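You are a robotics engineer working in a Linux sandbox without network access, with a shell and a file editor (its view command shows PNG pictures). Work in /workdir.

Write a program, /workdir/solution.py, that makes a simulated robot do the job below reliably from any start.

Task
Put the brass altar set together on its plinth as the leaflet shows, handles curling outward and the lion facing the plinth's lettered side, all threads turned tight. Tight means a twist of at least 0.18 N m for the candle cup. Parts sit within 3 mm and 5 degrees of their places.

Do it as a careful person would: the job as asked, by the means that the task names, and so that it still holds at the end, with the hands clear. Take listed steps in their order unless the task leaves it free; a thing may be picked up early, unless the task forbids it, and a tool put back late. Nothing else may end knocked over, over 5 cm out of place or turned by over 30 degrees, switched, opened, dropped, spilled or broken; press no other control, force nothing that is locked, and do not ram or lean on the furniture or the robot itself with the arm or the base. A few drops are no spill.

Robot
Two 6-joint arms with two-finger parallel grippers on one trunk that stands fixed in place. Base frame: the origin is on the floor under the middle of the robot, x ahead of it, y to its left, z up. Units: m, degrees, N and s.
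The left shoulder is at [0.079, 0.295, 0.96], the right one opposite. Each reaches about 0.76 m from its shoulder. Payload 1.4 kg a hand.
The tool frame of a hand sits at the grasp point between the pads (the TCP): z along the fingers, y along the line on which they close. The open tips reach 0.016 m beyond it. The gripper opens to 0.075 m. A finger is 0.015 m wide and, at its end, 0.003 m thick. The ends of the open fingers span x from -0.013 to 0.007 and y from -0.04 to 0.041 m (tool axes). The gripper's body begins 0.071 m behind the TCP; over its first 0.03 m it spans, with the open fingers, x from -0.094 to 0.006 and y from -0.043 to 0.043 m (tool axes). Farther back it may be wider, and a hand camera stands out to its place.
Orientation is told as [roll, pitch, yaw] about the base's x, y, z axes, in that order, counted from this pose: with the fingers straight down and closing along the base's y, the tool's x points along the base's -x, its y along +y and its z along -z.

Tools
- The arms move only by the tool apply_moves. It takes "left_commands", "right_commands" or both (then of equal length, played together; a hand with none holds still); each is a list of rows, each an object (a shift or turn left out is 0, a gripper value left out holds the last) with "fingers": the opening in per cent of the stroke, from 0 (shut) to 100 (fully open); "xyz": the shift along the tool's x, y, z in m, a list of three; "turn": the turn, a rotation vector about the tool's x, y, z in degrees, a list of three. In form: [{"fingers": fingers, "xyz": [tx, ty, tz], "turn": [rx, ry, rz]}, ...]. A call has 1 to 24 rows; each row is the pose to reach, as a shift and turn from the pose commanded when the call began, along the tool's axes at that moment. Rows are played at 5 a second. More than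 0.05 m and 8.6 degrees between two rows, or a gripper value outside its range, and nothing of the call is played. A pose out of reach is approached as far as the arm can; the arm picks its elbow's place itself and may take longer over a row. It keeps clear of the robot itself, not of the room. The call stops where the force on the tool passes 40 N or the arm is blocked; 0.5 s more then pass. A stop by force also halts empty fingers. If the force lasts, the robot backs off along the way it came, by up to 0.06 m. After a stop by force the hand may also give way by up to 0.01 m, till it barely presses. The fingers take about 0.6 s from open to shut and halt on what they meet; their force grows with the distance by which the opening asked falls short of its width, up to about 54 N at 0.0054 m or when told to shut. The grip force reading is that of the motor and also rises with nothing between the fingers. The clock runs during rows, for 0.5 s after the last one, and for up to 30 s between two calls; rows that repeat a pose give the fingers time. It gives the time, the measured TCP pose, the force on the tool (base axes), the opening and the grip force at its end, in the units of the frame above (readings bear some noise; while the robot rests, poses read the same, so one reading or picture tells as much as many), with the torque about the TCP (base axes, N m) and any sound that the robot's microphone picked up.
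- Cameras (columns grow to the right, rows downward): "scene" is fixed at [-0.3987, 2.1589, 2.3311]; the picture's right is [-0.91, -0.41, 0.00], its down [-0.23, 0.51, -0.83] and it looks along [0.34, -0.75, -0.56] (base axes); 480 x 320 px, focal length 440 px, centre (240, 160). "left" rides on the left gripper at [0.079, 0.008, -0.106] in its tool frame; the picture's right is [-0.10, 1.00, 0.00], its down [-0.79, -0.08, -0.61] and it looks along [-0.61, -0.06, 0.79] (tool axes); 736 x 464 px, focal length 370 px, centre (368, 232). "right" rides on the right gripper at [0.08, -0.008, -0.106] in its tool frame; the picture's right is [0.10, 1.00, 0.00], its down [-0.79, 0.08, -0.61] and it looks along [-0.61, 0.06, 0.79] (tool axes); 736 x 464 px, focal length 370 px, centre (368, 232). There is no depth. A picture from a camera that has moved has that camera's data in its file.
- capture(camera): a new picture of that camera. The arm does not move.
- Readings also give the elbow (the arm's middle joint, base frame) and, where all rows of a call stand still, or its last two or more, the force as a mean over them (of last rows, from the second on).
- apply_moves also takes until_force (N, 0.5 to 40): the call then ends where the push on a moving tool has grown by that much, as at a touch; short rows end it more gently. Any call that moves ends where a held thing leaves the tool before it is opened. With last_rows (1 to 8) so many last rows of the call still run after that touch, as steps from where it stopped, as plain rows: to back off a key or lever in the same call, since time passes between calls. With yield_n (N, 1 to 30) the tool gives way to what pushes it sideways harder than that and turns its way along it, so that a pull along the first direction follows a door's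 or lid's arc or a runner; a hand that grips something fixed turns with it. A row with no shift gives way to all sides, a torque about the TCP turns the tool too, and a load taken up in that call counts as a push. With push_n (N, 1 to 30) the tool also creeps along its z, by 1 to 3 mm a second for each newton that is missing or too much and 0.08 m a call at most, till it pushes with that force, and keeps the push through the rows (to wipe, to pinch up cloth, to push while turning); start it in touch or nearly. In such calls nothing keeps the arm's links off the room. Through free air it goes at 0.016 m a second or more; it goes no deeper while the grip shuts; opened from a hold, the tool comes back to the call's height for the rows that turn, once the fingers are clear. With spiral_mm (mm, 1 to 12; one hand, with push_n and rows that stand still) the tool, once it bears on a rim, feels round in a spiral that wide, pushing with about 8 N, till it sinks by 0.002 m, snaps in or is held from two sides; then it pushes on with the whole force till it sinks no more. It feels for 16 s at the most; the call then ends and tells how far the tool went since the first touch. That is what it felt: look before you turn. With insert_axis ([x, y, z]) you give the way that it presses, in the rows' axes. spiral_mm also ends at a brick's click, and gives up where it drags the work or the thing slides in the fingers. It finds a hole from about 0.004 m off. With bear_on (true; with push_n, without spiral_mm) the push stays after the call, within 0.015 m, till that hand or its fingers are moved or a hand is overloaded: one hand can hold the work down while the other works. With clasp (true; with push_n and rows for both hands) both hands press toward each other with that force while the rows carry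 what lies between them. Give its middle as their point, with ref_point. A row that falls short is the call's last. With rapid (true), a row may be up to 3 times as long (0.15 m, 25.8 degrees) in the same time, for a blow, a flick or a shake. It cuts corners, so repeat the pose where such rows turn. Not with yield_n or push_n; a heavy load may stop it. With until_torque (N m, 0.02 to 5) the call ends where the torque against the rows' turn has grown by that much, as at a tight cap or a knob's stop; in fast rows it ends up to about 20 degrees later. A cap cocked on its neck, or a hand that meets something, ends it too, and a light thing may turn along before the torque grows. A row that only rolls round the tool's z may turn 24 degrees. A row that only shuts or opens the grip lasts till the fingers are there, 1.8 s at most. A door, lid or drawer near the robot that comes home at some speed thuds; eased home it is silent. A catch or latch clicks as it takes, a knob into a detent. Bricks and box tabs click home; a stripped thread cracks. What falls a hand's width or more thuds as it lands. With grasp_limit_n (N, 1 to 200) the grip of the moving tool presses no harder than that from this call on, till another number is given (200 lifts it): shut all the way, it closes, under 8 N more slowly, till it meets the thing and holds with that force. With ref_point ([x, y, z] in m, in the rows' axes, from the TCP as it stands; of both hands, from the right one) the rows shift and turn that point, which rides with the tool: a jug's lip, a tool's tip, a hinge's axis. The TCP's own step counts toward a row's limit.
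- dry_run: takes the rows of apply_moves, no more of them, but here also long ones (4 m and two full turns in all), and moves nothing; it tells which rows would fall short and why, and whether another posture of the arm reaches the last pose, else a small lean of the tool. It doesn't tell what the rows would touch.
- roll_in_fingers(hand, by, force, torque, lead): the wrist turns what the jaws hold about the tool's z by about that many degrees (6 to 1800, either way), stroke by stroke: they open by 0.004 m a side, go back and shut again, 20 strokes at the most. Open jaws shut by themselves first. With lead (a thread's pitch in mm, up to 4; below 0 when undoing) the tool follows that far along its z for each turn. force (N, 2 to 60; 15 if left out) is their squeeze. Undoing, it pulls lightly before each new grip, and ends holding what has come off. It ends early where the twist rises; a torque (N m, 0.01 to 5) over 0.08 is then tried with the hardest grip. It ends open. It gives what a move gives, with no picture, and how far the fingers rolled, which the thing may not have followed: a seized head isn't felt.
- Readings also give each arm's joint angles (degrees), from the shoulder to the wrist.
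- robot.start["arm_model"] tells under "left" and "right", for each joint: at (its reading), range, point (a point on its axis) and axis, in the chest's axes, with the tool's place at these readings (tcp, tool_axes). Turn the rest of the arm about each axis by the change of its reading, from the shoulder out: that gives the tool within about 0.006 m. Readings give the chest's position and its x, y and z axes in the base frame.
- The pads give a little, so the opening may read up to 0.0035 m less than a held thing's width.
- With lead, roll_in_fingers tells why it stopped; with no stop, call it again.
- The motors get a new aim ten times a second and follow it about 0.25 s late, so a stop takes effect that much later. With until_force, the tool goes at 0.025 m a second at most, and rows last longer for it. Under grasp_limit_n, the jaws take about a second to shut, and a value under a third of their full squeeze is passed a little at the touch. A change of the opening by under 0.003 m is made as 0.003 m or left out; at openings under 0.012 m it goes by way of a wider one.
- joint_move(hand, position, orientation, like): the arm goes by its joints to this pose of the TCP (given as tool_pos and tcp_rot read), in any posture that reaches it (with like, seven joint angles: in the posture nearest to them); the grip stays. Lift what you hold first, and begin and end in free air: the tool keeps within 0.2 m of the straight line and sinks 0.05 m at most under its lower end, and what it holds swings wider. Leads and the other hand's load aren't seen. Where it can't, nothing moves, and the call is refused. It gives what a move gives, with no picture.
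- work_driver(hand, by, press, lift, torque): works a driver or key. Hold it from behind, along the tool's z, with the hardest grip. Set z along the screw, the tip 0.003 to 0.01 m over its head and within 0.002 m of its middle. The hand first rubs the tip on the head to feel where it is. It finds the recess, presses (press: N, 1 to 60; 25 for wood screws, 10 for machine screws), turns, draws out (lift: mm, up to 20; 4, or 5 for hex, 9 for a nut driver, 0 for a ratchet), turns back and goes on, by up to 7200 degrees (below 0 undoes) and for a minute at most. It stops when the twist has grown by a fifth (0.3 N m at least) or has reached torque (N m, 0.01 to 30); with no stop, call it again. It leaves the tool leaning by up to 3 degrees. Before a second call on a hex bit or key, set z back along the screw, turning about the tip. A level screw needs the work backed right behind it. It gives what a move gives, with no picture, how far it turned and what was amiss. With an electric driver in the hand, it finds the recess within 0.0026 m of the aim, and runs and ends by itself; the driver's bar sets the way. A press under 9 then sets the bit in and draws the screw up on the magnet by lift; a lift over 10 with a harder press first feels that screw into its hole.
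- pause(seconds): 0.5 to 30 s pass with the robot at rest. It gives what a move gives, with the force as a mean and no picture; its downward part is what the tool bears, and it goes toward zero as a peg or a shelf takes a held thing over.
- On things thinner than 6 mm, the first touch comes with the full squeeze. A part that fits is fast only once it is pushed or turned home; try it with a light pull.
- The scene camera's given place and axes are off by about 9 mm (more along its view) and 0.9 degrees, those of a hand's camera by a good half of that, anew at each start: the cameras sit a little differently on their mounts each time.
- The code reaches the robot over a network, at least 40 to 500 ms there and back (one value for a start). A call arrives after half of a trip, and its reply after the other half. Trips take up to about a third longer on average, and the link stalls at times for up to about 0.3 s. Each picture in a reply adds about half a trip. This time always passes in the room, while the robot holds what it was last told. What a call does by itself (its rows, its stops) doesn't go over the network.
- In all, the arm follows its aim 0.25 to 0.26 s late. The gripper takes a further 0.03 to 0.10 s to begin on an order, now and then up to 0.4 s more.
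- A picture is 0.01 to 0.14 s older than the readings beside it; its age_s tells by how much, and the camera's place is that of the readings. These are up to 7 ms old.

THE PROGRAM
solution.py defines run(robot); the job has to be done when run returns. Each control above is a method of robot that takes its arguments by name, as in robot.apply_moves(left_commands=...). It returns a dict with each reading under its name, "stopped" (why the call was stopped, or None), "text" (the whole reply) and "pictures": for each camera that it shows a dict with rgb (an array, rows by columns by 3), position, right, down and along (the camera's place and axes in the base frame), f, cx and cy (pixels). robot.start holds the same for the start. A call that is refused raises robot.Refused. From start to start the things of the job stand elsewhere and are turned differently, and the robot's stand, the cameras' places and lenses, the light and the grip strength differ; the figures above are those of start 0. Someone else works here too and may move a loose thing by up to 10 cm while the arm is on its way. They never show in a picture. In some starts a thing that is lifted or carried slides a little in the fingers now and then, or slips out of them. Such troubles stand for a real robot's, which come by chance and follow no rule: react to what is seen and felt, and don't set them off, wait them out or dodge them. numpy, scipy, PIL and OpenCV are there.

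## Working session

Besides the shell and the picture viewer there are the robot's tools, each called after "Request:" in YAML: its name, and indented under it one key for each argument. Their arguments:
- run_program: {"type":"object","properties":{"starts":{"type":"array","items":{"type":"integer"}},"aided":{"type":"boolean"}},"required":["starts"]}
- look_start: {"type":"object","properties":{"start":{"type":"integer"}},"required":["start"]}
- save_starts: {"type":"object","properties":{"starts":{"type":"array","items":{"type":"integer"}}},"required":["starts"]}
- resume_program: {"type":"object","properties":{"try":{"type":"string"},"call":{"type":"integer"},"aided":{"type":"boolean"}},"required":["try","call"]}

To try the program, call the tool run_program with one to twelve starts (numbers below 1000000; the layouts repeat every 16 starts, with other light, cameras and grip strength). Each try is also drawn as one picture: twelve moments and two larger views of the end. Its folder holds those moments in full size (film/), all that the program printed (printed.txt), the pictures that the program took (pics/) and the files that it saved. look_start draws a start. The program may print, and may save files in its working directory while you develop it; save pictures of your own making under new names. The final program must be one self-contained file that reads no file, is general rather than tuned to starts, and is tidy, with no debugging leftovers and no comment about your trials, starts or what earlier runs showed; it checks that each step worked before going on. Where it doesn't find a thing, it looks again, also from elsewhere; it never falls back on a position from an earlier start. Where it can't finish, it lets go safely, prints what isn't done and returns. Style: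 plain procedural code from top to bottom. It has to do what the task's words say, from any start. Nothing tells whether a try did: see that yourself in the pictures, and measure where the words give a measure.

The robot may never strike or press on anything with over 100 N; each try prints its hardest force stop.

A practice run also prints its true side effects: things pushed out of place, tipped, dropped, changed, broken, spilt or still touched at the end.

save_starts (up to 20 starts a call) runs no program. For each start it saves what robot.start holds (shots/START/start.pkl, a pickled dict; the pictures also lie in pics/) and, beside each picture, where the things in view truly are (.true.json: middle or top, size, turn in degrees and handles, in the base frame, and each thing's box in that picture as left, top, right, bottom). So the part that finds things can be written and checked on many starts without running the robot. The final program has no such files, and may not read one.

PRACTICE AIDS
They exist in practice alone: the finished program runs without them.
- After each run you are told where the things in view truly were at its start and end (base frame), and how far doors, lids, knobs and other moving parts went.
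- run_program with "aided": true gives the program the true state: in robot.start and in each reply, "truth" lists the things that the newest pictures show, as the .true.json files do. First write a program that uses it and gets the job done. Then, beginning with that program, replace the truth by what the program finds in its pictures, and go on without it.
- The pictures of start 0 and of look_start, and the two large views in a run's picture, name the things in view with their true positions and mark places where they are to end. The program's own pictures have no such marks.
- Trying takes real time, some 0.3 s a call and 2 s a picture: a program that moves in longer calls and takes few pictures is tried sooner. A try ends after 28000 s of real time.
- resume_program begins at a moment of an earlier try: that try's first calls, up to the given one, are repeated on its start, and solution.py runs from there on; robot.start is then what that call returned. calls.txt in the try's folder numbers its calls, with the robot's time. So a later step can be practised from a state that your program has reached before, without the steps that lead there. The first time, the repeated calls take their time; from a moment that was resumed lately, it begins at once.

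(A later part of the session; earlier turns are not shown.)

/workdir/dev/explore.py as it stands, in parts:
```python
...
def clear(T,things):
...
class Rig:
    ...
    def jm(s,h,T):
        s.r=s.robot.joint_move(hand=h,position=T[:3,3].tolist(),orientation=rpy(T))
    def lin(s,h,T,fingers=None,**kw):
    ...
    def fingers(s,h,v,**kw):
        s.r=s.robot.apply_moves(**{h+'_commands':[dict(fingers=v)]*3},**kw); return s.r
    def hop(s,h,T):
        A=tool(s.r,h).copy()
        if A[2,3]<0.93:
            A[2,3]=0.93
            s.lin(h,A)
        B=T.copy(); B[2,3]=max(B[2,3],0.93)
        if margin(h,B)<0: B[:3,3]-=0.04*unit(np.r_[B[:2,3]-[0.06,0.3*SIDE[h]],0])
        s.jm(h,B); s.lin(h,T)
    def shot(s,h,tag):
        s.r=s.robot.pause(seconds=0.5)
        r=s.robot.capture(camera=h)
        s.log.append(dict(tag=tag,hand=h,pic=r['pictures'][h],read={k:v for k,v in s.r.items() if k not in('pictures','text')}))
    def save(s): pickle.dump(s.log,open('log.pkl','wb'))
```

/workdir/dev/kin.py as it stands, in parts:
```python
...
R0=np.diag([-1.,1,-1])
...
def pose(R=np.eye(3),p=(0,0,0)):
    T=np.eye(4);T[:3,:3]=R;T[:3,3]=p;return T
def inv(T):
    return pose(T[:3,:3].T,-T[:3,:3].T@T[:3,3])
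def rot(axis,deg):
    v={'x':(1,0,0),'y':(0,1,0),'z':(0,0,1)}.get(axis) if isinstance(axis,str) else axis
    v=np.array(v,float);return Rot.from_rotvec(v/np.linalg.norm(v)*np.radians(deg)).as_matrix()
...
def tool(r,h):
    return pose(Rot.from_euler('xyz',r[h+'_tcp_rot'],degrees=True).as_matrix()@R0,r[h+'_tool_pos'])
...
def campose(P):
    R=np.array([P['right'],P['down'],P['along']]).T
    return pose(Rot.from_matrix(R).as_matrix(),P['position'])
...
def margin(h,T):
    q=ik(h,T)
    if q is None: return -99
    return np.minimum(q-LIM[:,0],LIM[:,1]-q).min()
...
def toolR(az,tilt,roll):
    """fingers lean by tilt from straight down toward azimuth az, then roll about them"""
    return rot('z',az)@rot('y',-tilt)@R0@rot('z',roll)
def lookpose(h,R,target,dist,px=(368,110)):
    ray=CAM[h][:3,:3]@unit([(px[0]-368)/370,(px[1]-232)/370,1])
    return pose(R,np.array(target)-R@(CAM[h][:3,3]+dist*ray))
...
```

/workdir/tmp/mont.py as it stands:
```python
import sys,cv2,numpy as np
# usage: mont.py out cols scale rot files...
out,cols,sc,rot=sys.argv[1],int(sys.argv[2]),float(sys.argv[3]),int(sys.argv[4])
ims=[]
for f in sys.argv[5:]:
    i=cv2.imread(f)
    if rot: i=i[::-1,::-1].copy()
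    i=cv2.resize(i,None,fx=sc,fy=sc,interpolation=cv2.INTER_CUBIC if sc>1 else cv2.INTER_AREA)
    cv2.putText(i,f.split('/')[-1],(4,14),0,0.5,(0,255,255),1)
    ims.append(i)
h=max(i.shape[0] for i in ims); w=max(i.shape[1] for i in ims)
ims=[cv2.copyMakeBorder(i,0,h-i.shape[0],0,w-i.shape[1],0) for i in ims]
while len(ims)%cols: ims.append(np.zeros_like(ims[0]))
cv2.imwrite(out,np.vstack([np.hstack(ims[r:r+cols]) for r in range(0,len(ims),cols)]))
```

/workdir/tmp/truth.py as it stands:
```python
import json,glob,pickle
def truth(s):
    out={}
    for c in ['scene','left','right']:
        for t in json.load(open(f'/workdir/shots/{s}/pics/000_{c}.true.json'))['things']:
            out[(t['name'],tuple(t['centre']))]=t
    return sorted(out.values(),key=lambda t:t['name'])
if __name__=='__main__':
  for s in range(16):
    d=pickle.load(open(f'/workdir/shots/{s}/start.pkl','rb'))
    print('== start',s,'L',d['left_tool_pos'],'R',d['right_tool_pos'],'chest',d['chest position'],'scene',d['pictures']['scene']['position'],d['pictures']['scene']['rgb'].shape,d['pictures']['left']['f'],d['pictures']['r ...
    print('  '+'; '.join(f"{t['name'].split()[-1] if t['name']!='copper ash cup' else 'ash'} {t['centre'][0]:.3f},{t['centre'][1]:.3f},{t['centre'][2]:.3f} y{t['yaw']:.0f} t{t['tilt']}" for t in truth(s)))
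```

Request:
run_program:
  starts: [4]
  aided: true

```text
start 4: the program ran to its end; ended at 390 s after 368 calls; force stops 0; side effects: none; picture: runs/004_start4/film.png
truly, at the start (base frame, m): wooden plinth middle [0.513, 0.109, 0.757], turned -89.0 degrees; brass censer middle [0.539, 0.453, 0.788], turned 167.0 degrees; copper ash cup middle [0.332, 0.264, 0.763], turned 176.0 degrees; lion lid middle [0.386, 0.364, 0.771], turned -177.0 degrees; curled handle middle [0.337, 0.005, 0.747], turned -13.0 degrees; brass candlestick middle [0.544, -0.147, 0.806], turned 108.0 degrees; drip pan middle [0.681, -0.011, 0.748], turned -126.0 degrees; curled handle middle [0.452, -0.202, 0.747], turned 142.0 degrees; brass candlestick middle [0.534, -0.312, 0.806], turned 158.0 degrees; drip pan middle [0.698, -0.289, 0.748], turned 59.0 degrees; candle cup middle [0.412, 0.075, 0.755], turned -68.0 degrees; candle cup middle [0.401, -0.113, 0.755], turned 108.0 degrees
truly, at the end (base frame, m): wooden plinth middle [0.513, 0.109, 0.757], turned -89.0 degrees; brass censer middle [0.539, 0.453, 0.788], turned 167.0 degrees; copper ash cup middle [0.332, 0.264, 0.763], turned 176.0 degrees; lion lid middle [0.386, 0.364, 0.771], turned -177.0 degrees; curled handle middle [0.337, 0.005, 0.747], turned -13.0 degrees; brass candlestick middle [0.544, -0.147, 0.806], turned 108.0 degrees; drip pan middle [0.681, -0.011, 0.748], turned -126.0 degrees; curled handle middle [0.452, -0.202, 0.747], turned 142.0 degrees; brass candlestick middle [0.534, -0.312, 0.806], turned 158.0 degrees; drip pan middle [0.698, -0.289, 0.748], turned 59.0 degrees; candle cup middle [0.412, 0.075, 0.755], turned -68.0 degrees; candle cup middle [0.401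, -0.113, 0.755], turned 108.0 degrees
censer 180 85 0.02 None
censer 180 60 0.02 None
censer 180 38 0.02 None
censer 130 45 0.02 None
censer 230 45 0.02 None
censer 100 60 0.02 None
censer 260 60 0.02 None
lid 180 85 0.04 None
lid 180 60 0.02 None
lid 180 38 0.02 None
lid 130 45 0.02 None
lid 230 45 0.02 None
lid 100 60 0.02 None
lid 260 60 0.02 None
ash 180 85 0.02 None
ash 180 60 0 None
ash 180 38 0 None
ash 130 45 0 None
ash 230 45 0 None
ash 100 60 0 None
ash 260 60 0 None
block 180 85 0 None
block 180 60 0 None
block 180 38 0 None
block 130 45 0 None
block 230 45 0 None
block 100 60 0 None
block 260 60 0 None
plinth 180 85 0 None
plinth 180 60 0 None
plinth 180 38 0 None
plinth 130 45 0 None
plinth 230 45 0 None
plinth 100 60 0 None
plinth 260 60 0 None
candle cup 180 85 0.02 None
candle cup 180 60 0 None
candle cup 180 38 0 None
candle cup 130 45 0 None
candle cup 230 45 0 None
candle cup 100 60 0 None
candle cup 260 60 0 None
handle 180 85 0 None
handle 180 60 0 None
handle 180 38 0 None
handle 130 45 0 None
handle 230 45 0 None
handle 100 60 0 None
handle 260 60 0 None
stick 180 85 0.02 None
stick 180 60 0 None
stick 180 38 0 None
stick 130 45 0 None
stick 230 45 0 None
stick 100 60 0.02 None
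stick 260 60 0 None
pan 180 85 none
pan 180 60 0.07 None
pan 180 38 0.07 None
pan 130 45 none
pan 230 45 none
pan 100 60 none
pan 260 60 0.07 None
candle cup 180 85 0.02 None
candle cup 180 60 0 None
candle cup 180 38 0 None
candle cup 130 45 0 None
candle cup 230 45 0 None
candle cup 100 60 0 None
candle cup 260 60 0 None
handle 180 85 0.02 None
handle 180 60 0.02 None
handle 180 38 0 None
handle 130 45 0 None
handle 230 45 0 None
handle 100 60 0 None
handle 260 60 0 None
```

```bash
cd /workdir; cat runs/004*/printed.txt | tr '\n' ';'
```

```text
censer 180 85 0.02 None;censer 180 60 0.02 None;censer 180 38 0.02 None;censer 130 45 0.02 None;censer 230 45 0.02 None;censer 100 60 0.02 None;censer 260 60 0.02 None;lid 180 85 0.04 None;lid 180 60 0.02 None;lid 180 38 0.02 None;lid 130 45 0.02 None;lid 230 45 0.02 None;lid 100 60 0.02 None;lid 260 60 0.02 None;ash 180 85 0.02 None;ash 180 60 0 None;ash 180 38 0 None;ash 130 45 0 None;ash 230 45 0 None;ash 100 60 0 None;ash 260 60 0 None;block 180 85 0 None;block 180 60 0 None;block 180 38 0 None;block 130 45 0 None;block 230 45 0 None;block 100 60 0 None;block 260 60 0 None;plinth 180 85 0 None;plinth 180 60 0 None;plinth 180 38 0 None;plinth 130 45 0 None;plinth 230 45 0 None;plinth 100 60 0 None;plinth 260 60 0 None;candle cup 180 85 0.02 None;candle cup 180 60 0 None;candle cup 180 38 0 None;candle cup 130 45 0 None;candle cup 230 45 0 None;candle cup 100 60 0 None;candle cup 260 60 0 None;handle 180 85 0 None;handle 180 60 0 None;handle 180 38 0 None;handle 130 45 0 None;handle 230 45 0 None;handle 100 60 0 None;handle 260 60 0 None;stick 180 85 0.02 None;stick 180 60 0 None;stick 180 38 0 None;stick 130 45 0 None;stick 230 45 0 None;stick 100 60 0.02 None;stick 260 60 0 None;pan 180 85 none;pan 180 60 0.07 None;pan 180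 38 0.07 None;pan 130 45 none;pan 230 45 none;pan 100 60 none;pan 260 60 0.07 None;candle cup 180 85 0.02 None;candle cup 180 60 0 None;candle cup 180 38 0 None;candle cup 130 45 0 None;candle cup 230 45 0 None;candle cup 100 60 0 None;candle cup 260 60 0 None;handle 180 85 0.02 None;handle 180 60 0.02 None;handle 180 38 0 None;handle 130 45 0 None;handle 230 45 0 None;handle 100 60 0 None;handle 260 60 0 None;
```

```bash
cd /workdir; cat > tmp/crops.py <<'E'
import sys,pickle,cv2,numpy as np
log=pickle.load(open(sys.argv[1],'rb'))
sel=[l for l in log if any(l['tag'].startswith(k) for k in sys.argv[2].split(','))]
hw=int(sys.argv[3]); sc=float(sys.argv[4]); cols=int(sys.argv[5])
ims=[]
for l in sel:
    i=l['pic']['rgb'][0:2*hw if hw>120 else 240,368-hw:368+hw,::-1][::-1,::-1]
    i=cv2.resize(i,None,fx=sc,fy=sc,interpolation=cv2.INTER_CUBIC); cv2.putText(i,l['tag']+l['hand'][0],(4,14),0,0.5,(0,255,255),1); ims.append(i)
while len(ims)%cols: ims.append(np.zeros_like(ims[0]))
cv2.imwrite('/workdir/tmp/m.png',np.vstack([np.hstack(ims[r:r+cols]) for r in range(0,len(ims),cols)]))
E
python3 tmp/crops.py runs/004_start4/log.pkl censer 120 2 4; cp tmp/m.png tmp/m1.png;  python3 tmp/crops.py runs/004_start4/log.pkl lid,ash 100 1.9 5; cp tmp/m.png tmp/m2.png
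```

```text
(no output)
```

View /workdir/tmp/m1.png

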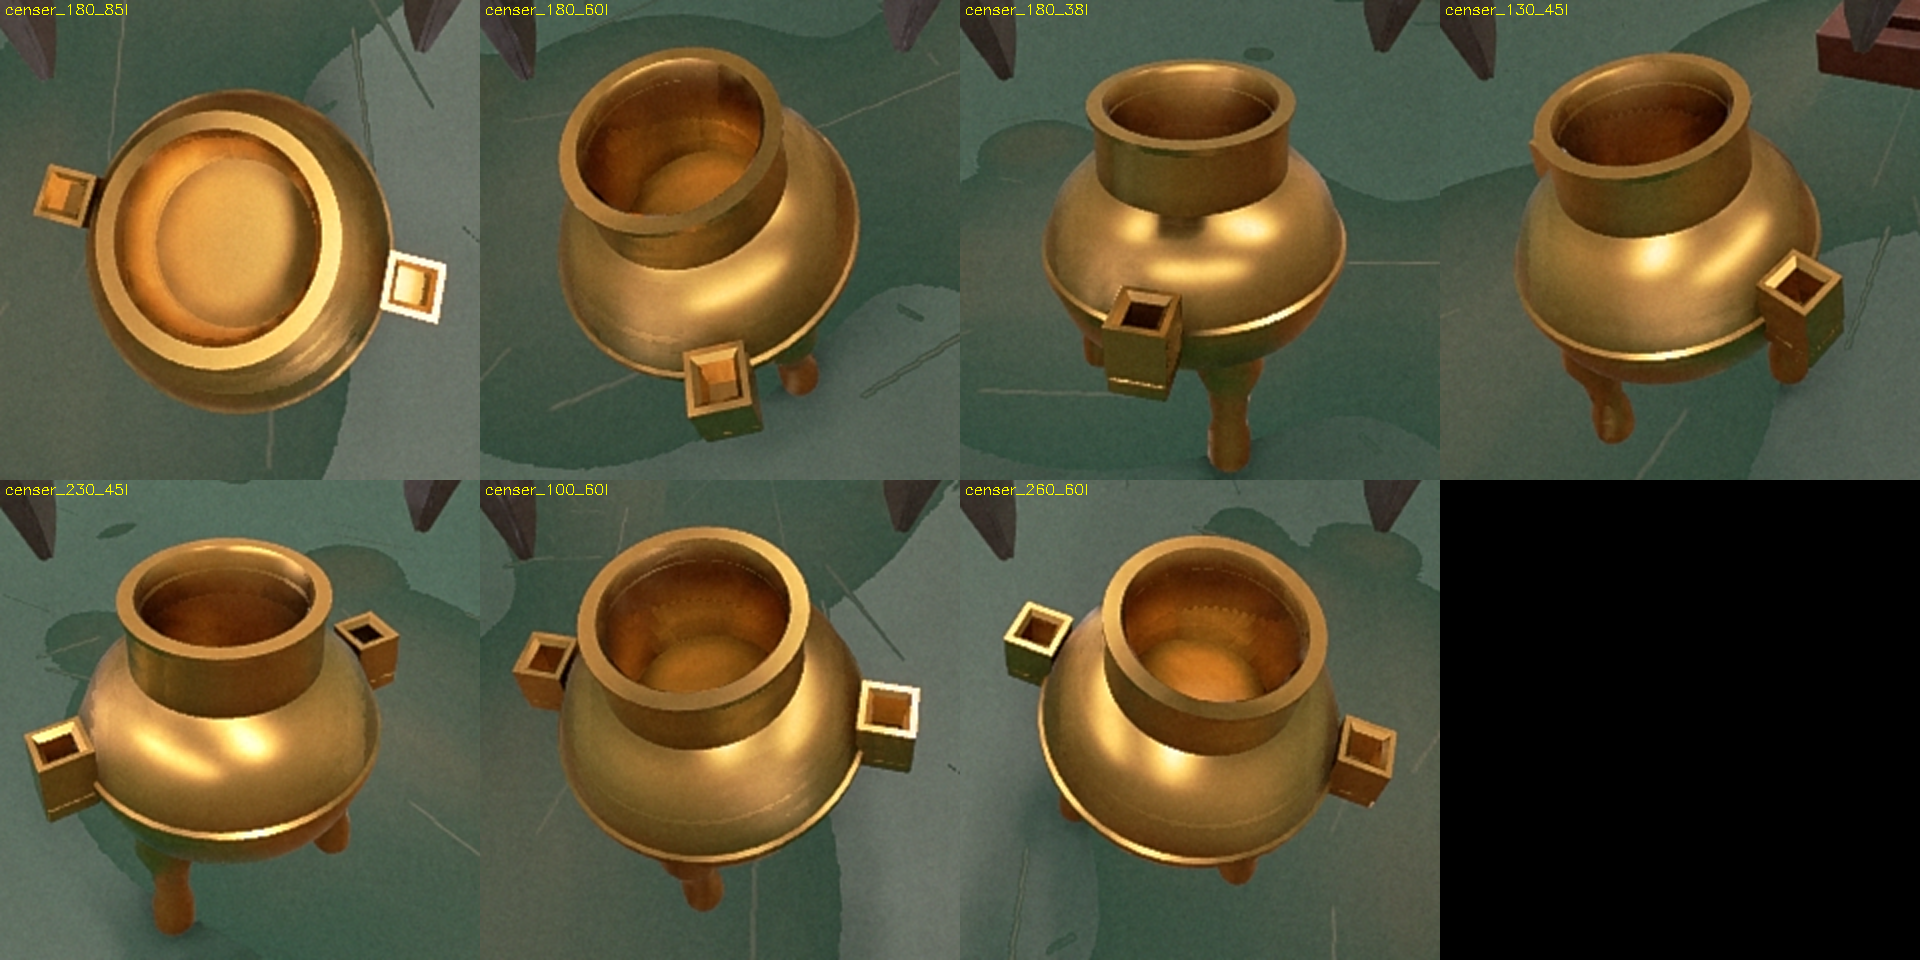

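View /workdir/tmp/m2.png

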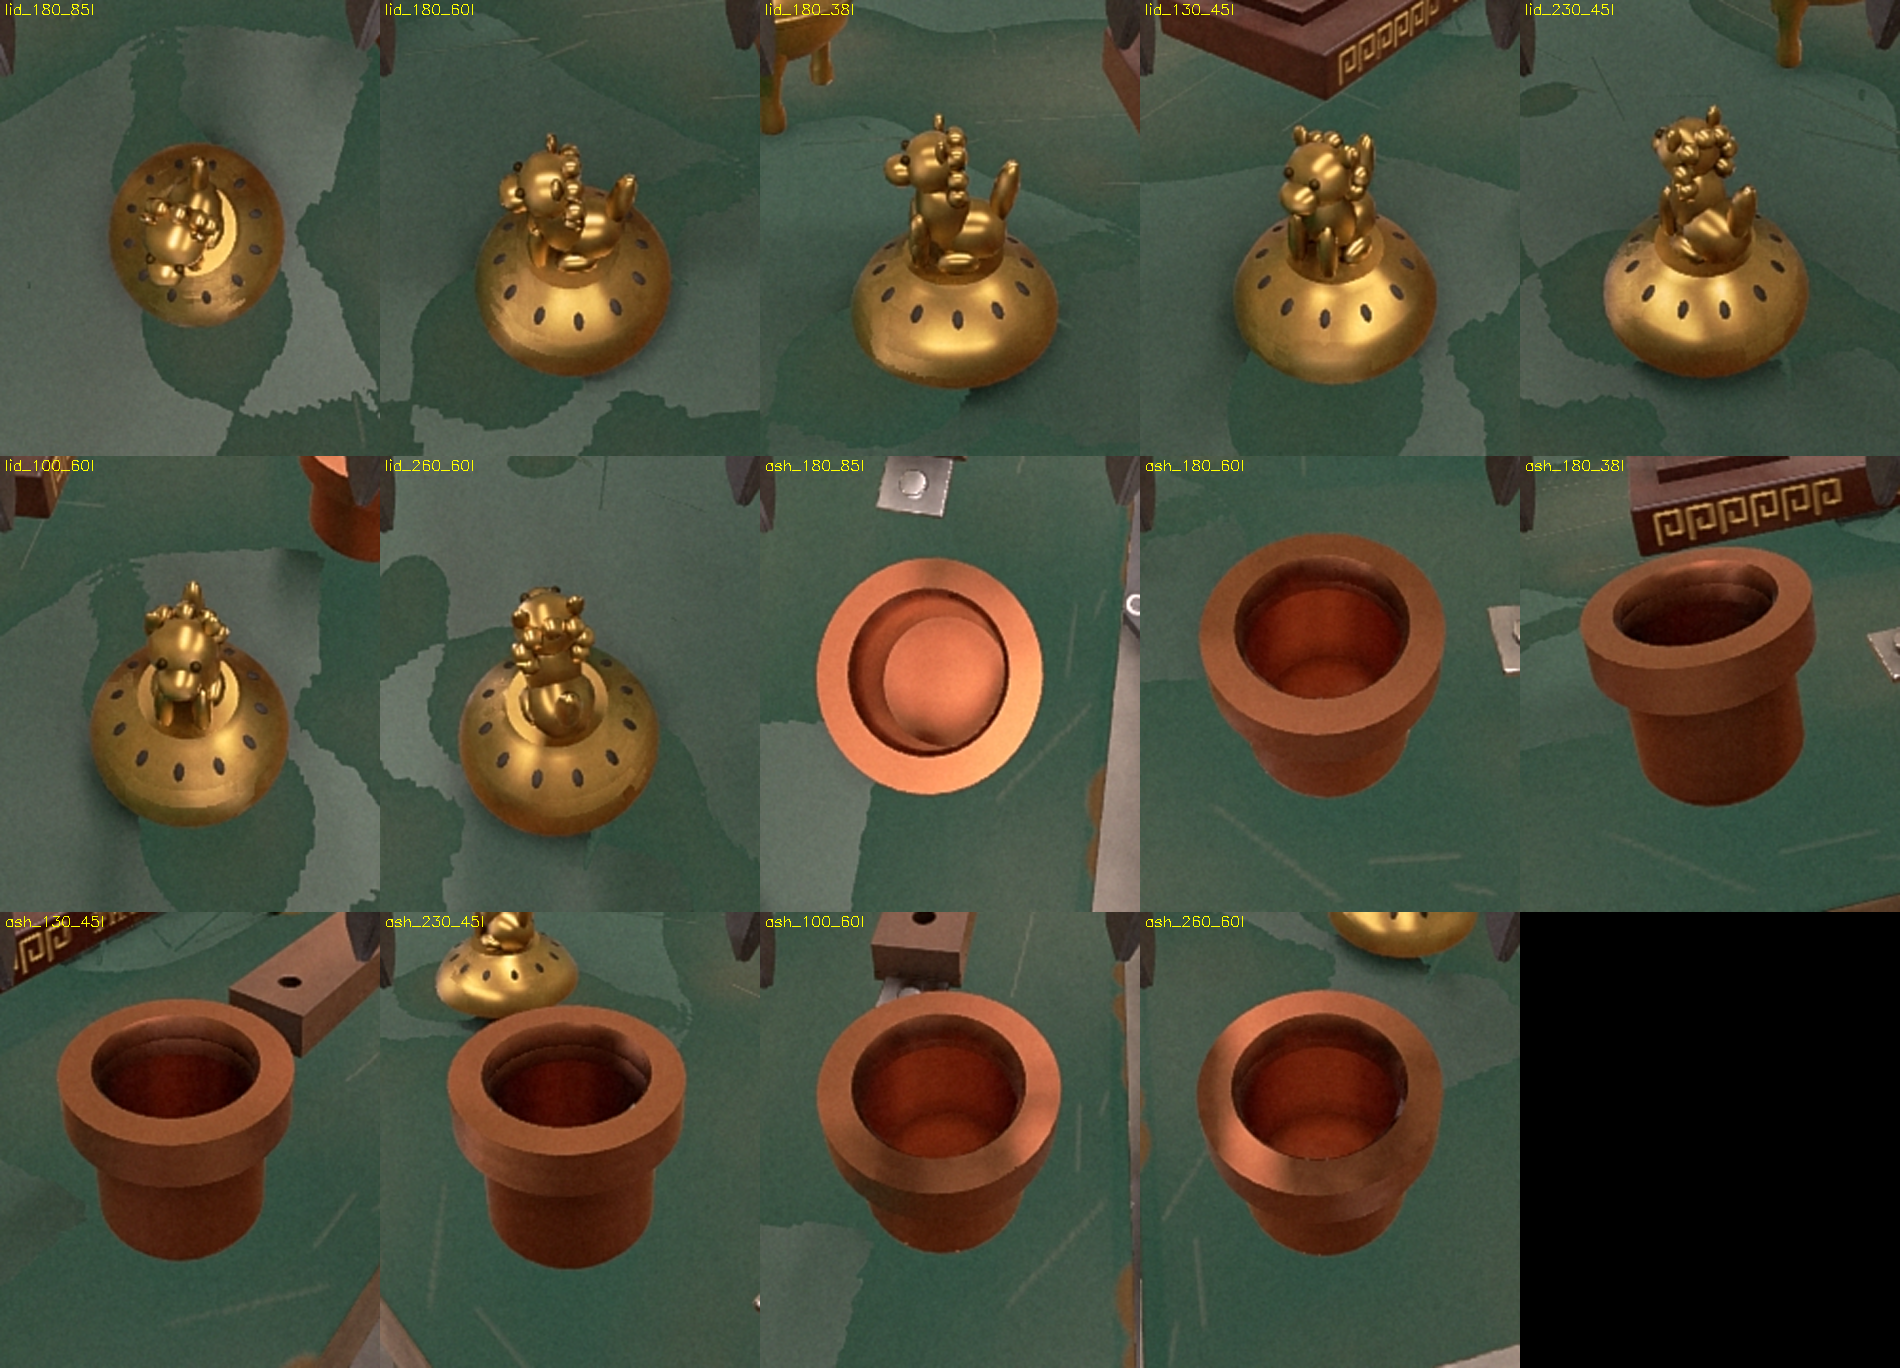

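```bash
cd /workdir; python3 - <<'E'
import pickle,cv2,numpy as np
log=pickle.load(open('runs/004_start4/log.pkl','rb'))
def sheet(out,sel,hw,hh,sc,cols,cy=105):
    ims=[]
    for l in sel:
        y0=max(0,cy-hh)
        i=l['pic']['rgb'][y0:y0+2*hh,368-hw:368+hw,::-1][::-1,::-1]
        i=cv2.resize(i,None,fx=sc,fy=sc,interpolation=cv2.INTER_CUBIC); cv2.putText(i,l['tag']+l['hand'][0],(4,14),0,0.5,(0,255,255),1); ims.append(i)
    while len(ims)%cols: ims.append(np.zeros_like(ims[0]))
    cv2.imwrite(out,np.vstack([np.hstack(ims[r:r+cols]) for r in range(0,len(ims),cols)]))
S=lambda k,h=None:[l for l in log if l['tag'].startswith(k) and (h is None or l['hand']==h)]
sheet('tmp/m1.png',S('candle cup','left')+S('candle cup','right')[:5]+S('pan'),70,65,2.6,5)
sheet('tmp/m2.png',S('handle','left')[:5]+S('stick')[1:6],110,120,1.7,5)
sheet('tmp/m3.png',[S('block')[0],S('block')[2],S('plinth')[0],S('plinth')[2]],368,120,1.3,2)
E
```

```text
(no output)
```

View /workdir/tmp/m1.png

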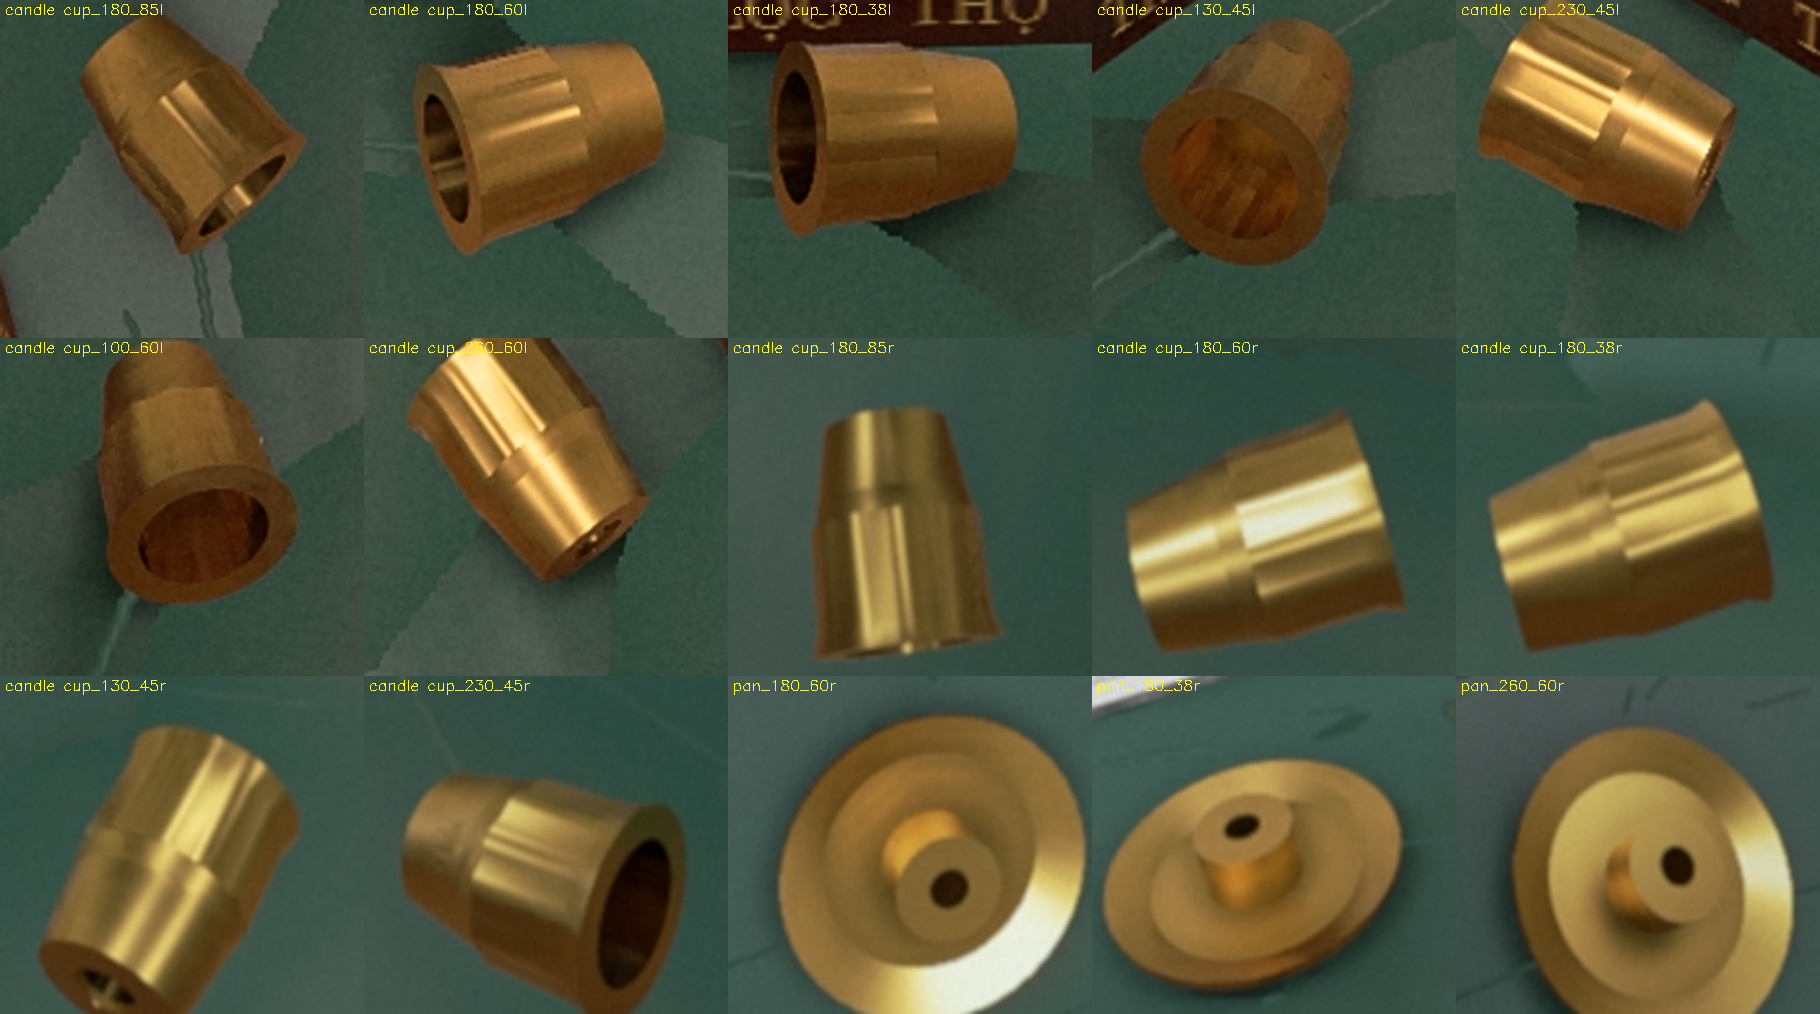

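View /workdir/tmp/m2.png

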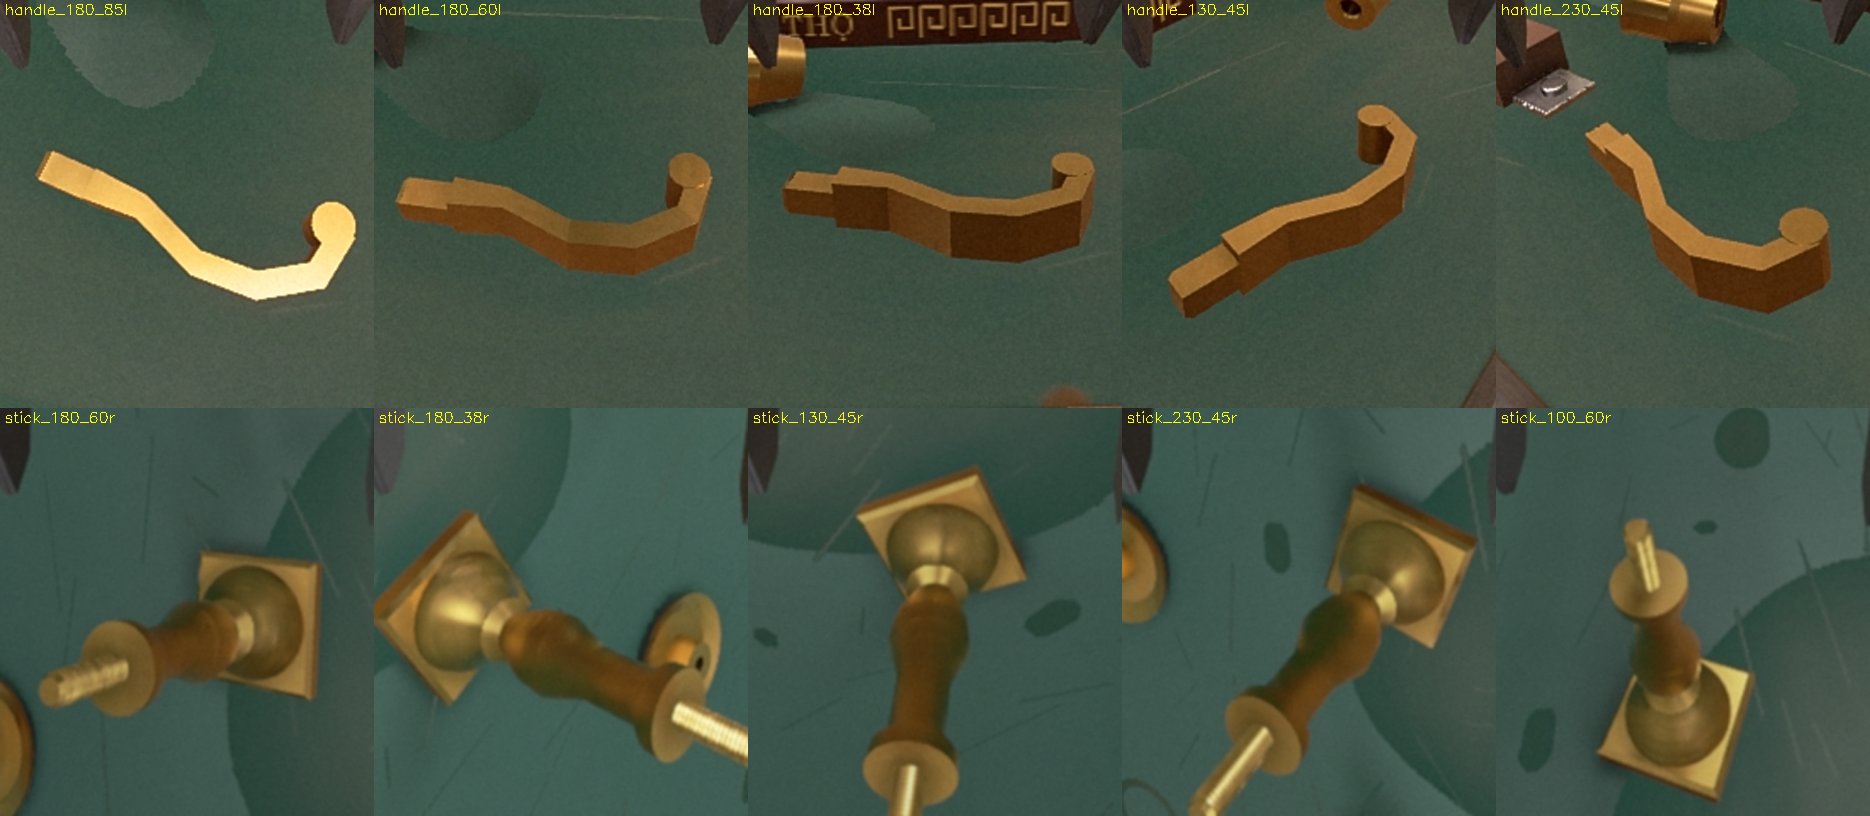

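View /workdir/tmp/m3.png

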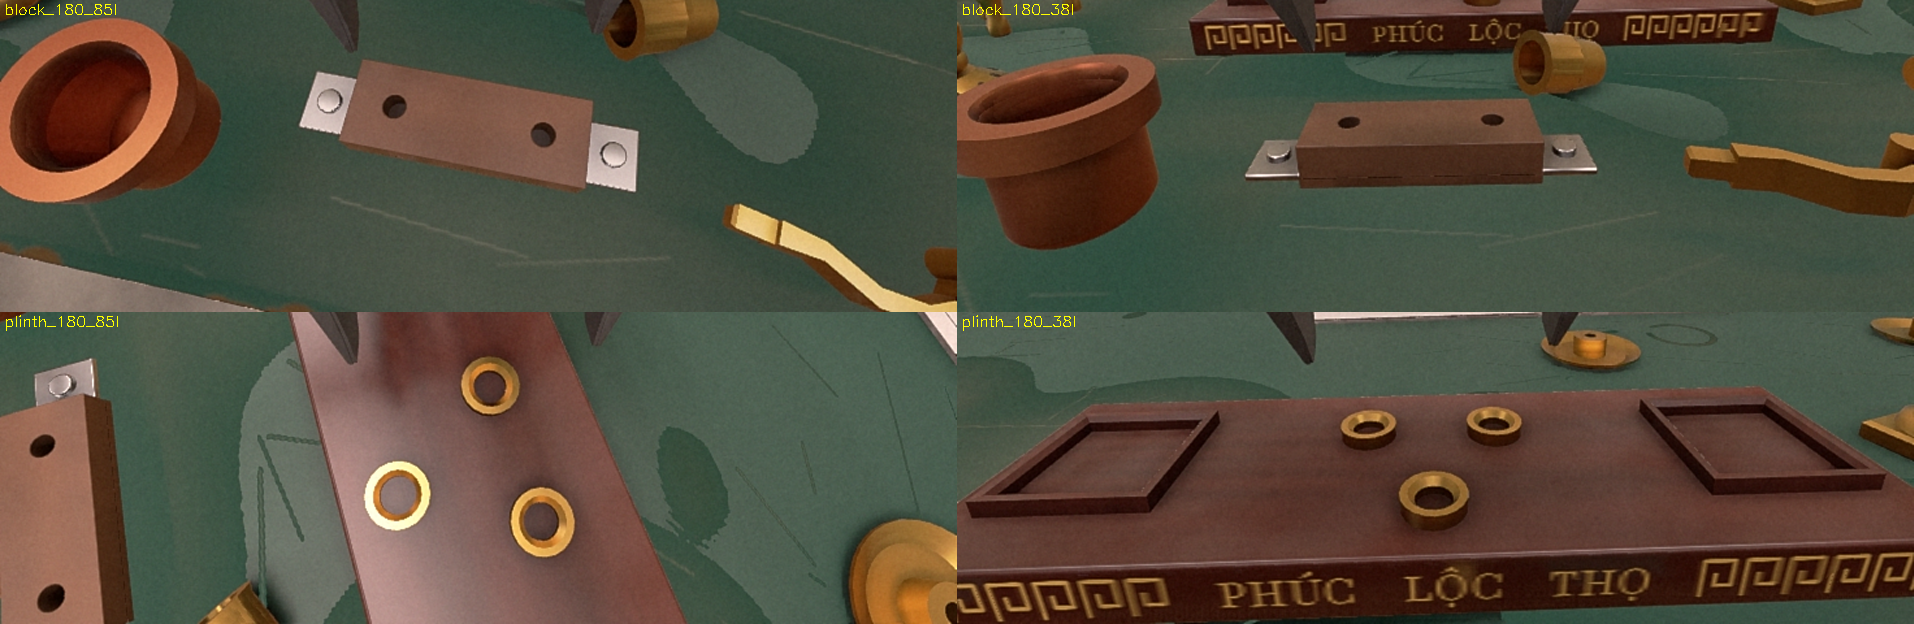

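```bash
cd /workdir
cat > solution.py <<'E'
import sys
sys.path.insert(0,'/workdir/dev')
from explore import *
def run(robot):
    g=Rig(robot)
    th=truth(4)+[dict(name='leaflet',centre=[0.8,0.1,0.87],size=[0.4,0.2,0.27],yaw=-90,tilt=0,foot_top_z=[0.74,1.0])]
    th.append(dict(name='block',centre=[0.345,0.14,0.75],size=[0.12,0.04,0.02],yaw=-90,tilt=0,foot_top_z=[0.74,0.77]))
    park={'left':pose(R0,[0.2,0.5,1.0]),'right':pose(R0,[0.2,-0.5,1.0])}
    g.jm('left',pose(R0,[0.36,0.15,0.97]))
    # right camera looks at the left hand
    g.jm('right',pose(toolR(90,45,0),[0.36,-0.06,1.05]))
    for yaw,f in ((0,100),(0,0),(-45,100),(-90,100),(-90,0),(-90,50),(45,100),(90,100)):
        g.jm('left',pose(rot('z',yaw)@R0,np.array([0.38,0.17,0.93])-rot('z',yaw)@[0.02,0,0]))
        g.fingers('left',f)
        g.shot('right',f'hand_{yaw}_{f}')
    g.jm('right',park['right'])
    g.jm('left',pose(R0,[0.36,0.5,0.97]))
    for f in (100,70,40,15,0):
        g.fingers('left',f); g.shot('left',f'fing_{f}')
    g.fingers('left',100)
    rng=np.random.default_rng(0)
    for h in ('left','right'):
        n=0
        while n<(30 if h=='left' else 20):
            R=toolR(rng.uniform(-90,90),rng.uniform(0,60),0)@rot('z',rng.uniform(-130,130))
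            T=lookpose(h,R,[0.513,0.109+rng.uniform(-.05,.05),0.768],rng.uniform(0.17,0.35),(rng.uniform(250,480),rng.uniform(70,170)))
            if margin(h,T)<5 or clear(T,th)<0.025: continue
            B=T.copy(); B[2,3]=max(B[2,3],0.93)
            if margin(h,B)<2: continue
            try: g.hop(h,T)
            except robot.Refused as e: print(e); continue
            g.shot(h,f'cal_{n}'); n+=1
        A=tool(g.r,h);A[2,3]=max(A[2,3],0.95); g.lin(h,A); g.jm(h,park[h])
    g.save()
E
```

```text
(no output)
```

Request:
run_program:
  starts: [4]

```text
start 4: the program ran to its end; ended at 278 s after 297 calls; force stops 0; side effects: none; picture: runs/005_start4/film.png
truly, at the start (base frame, m): wooden plinth middle [0.513, 0.109, 0.757], turned -89.0 degrees; brass censer middle [0.539, 0.453, 0.788], turned 167.0 degrees; copper ash cup middle [0.332, 0.264, 0.763], turned 176.0 degrees; lion lid middle [0.386, 0.364, 0.771], turned -177.0 degrees; curled handle middle [0.337, 0.005, 0.747], turned -13.0 degrees; brass candlestick middle [0.544, -0.147, 0.806], turned 108.0 degrees; drip pan middle [0.681, -0.011, 0.748], turned -126.0 degrees; curled handle middle [0.452, -0.202, 0.747], turned 142.0 degrees; brass candlestick middle [0.534, -0.312, 0.806], turned 158.0 degrees; drip pan middle [0.698, -0.289, 0.748], turned 59.0 degrees; candle cup middle [0.412, 0.075, 0.755], turned -68.0 degrees; candle cup middle [0.401, -0.113, 0.755], turned 108.0 degrees
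truly, at the end (base frame, m): wooden plinth middle [0.513, 0.109, 0.757], turned -89.0 degrees; brass censer middle [0.539, 0.453, 0.788], turned 167.0 degrees; copper ash cup middle [0.332, 0.264, 0.763], turned 176.0 degrees; lion lid middle [0.386, 0.364, 0.771], turned -177.0 degrees; curled handle middle [0.337, 0.005, 0.747], turned -13.0 degrees; brass candlestick middle [0.544, -0.147, 0.806], turned 108.0 degrees; drip pan middle [0.681, -0.011, 0.748], turned -126.0 degrees; curled handle middle [0.452, -0.202, 0.747], turned 142.0 degrees; brass candlestick middle [0.534, -0.312, 0.806], turned 158.0 degrees; drip pan middle [0.698, -0.289, 0.748], turned 59.0 degrees; candle cup middle [0.412, 0.075, 0.755], turned -68.0 degrees; candle cup middle [0.401, -0.113, 0.755], turned 108.0 degrees
```

```bash
cd /workdir; python3 - <<'E'
import pickle,cv2,numpy as np
log=pickle.load(open('runs/005_start4/log.pkl','rb'))
ims=[]
for l in log[:8]:
    i=l['pic']['rgb'][::-1,::-1,::-1][:,130:610].copy(); i=(255*(i/255.)**0.7).astype(np.uint8); cv2.putText(i,l['tag'],(4,14),0,0.5,(0,255,255),1); ims.append(i)
cv2.imwrite('tmp/m.png',np.vstack([np.hstack(ims[r:r+4]) for r in (0,4)]))
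E
```

```text
(no output)
```

View /workdir/tmp/m.png

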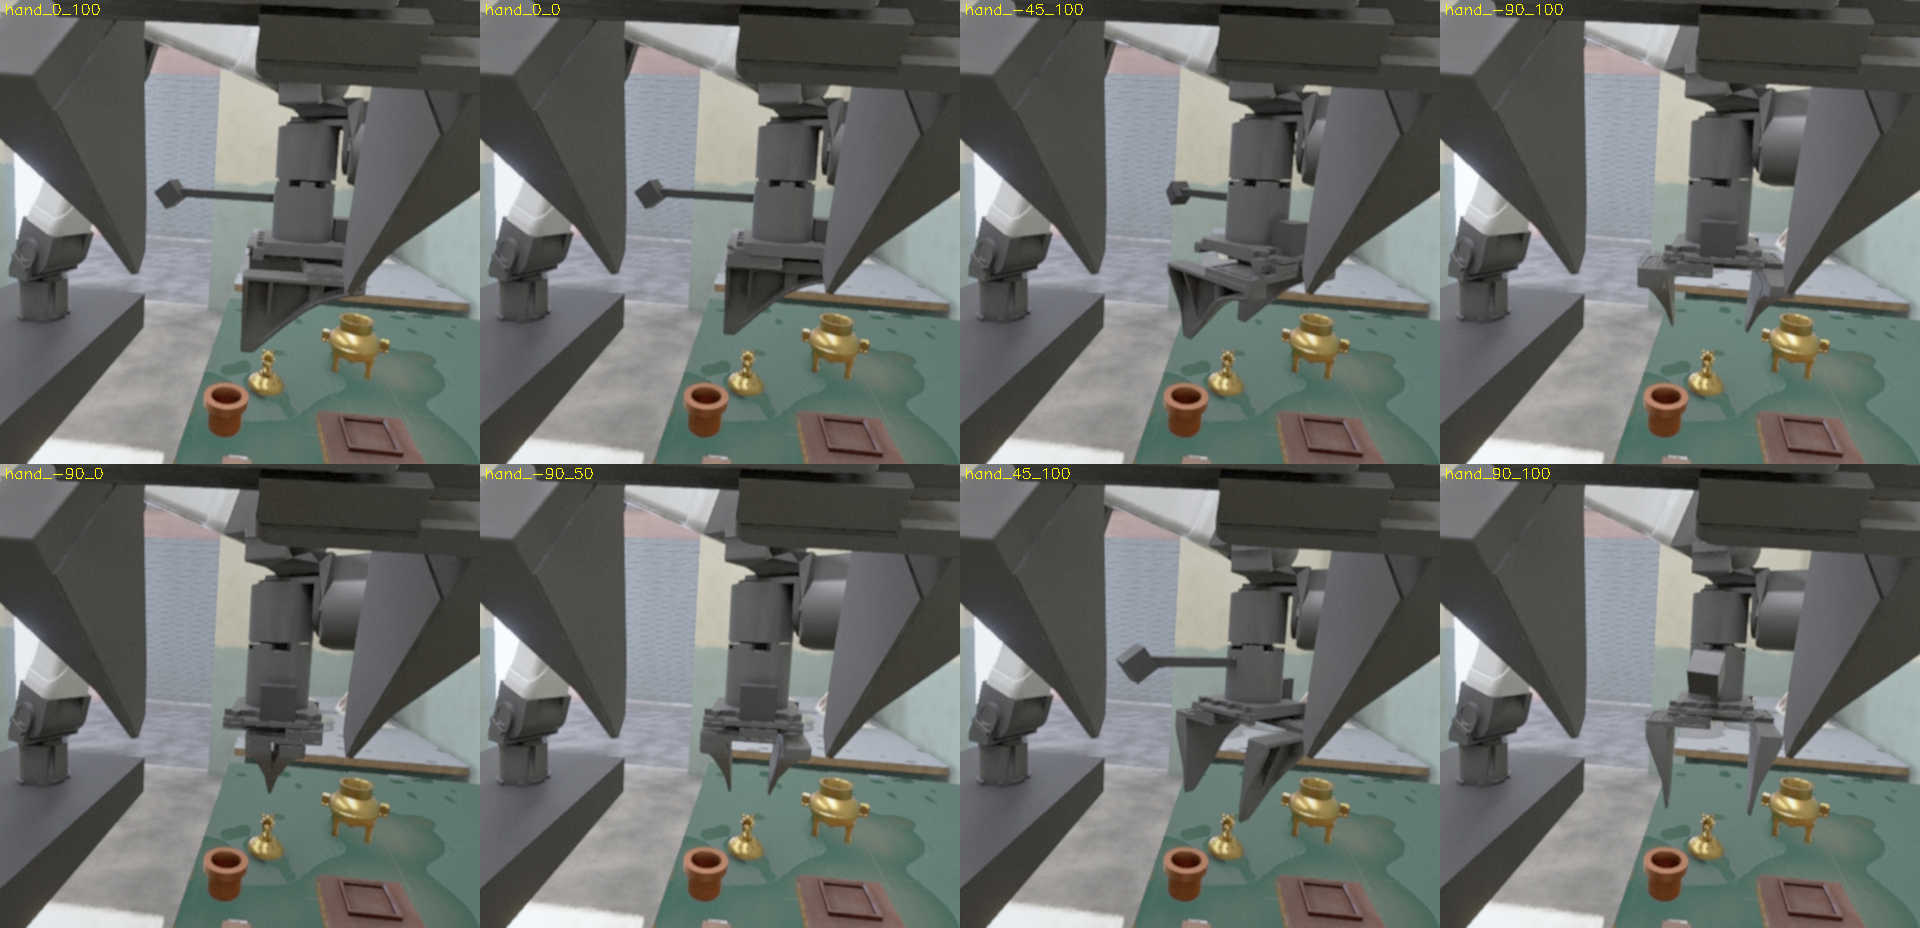

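```bash
cd /workdir; cat > tmp/h.py <<'E'
import sys; sys.path.insert(0,'dev')
from kin import *
import pickle,cv2
log=pickle.load(open('runs/005_start4/log.pkl','rb'))
D={l['tag']+l['hand'][0]:l for l in log}
ims=[]
for tag,plane in (('hand_0_0r','xz'),('hand_90_100r','yz'),('hand_-90_100r','yzb')):
    l=D[tag]; C=campose(l['pic']); T=tool(l['read'],'left')
    # rectify on the tool plane, 3 px/mm
    if plane=='xz': a=np.arange(110,-110,-1/3); b=np.arange(-200,40,1/3); A,B=np.meshgrid(a,b); P=np.stack([A,0*A,B],-1)
    else: a=np.arange(-80,80,1/3); b=np.arange(-200,40,1/3); A,B=np.meshgrid(a,b); P=np.stack([0*A+(0 if plane=='yz' else -60),A,B],-1)
    M=inv(C)@T; Q=P/1000@M[:3,:3].T+M[:3,3]
    u=(370.1*Q[...,0]/Q[...,2]+368).astype('f4'); v=(370.1*Q[...,1]/Q[...,2]+232).astype('f4')
    i=cv2.remap(l['pic']['rgb'][:,:,::-1].copy(),u,v,cv2.INTER_CUBIC); i=(255*(i/255.)**0.7).astype(np.uint8)
    for k in range(0,len(a),60): cv2.line(i,(k,0),(k,999),(0,200,200),1); cv2.putText(i,'%d'%round(a[k]),(k+2,12),0,0.4,(0,0,255),1)
    for k in range(0,len(b),60): cv2.line(i,(0,k),(999,k),(0,200,200),1); cv2.putText(i,'%d'%round(b[k]),(2,k+24),0,0.4,(0,0,255),1)
    ims.append(i)
cv2.imwrite('tmp/m.png',np.hstack(ims))
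ims=[]
for t in ('fing_100l','fing_40l','fing_0l'):
    i=D[t]['pic']['rgb'][150:,:,::-1].copy(); i=(255*(i/255.)**0.6).astype(np.uint8); print(D[t]['read']['left_opening'])
    ims.append(i)
l=log[0]; ims.append((255*(l['pic']['rgb'][150:,:,::-1]/255.)**0.6).astype(np.uint8))
i=np.vstack([np.hstack(ims[:2]),np.hstack(ims[2:])]); cv2.imwrite('tmp/m2.png',cv2.resize(i,None,fx=1.3,fy=1.3,interpolation=cv2.INTER_CUBIC))
E
python3 tmp/h.py
```

```text
0.075
0.03
0.0
```

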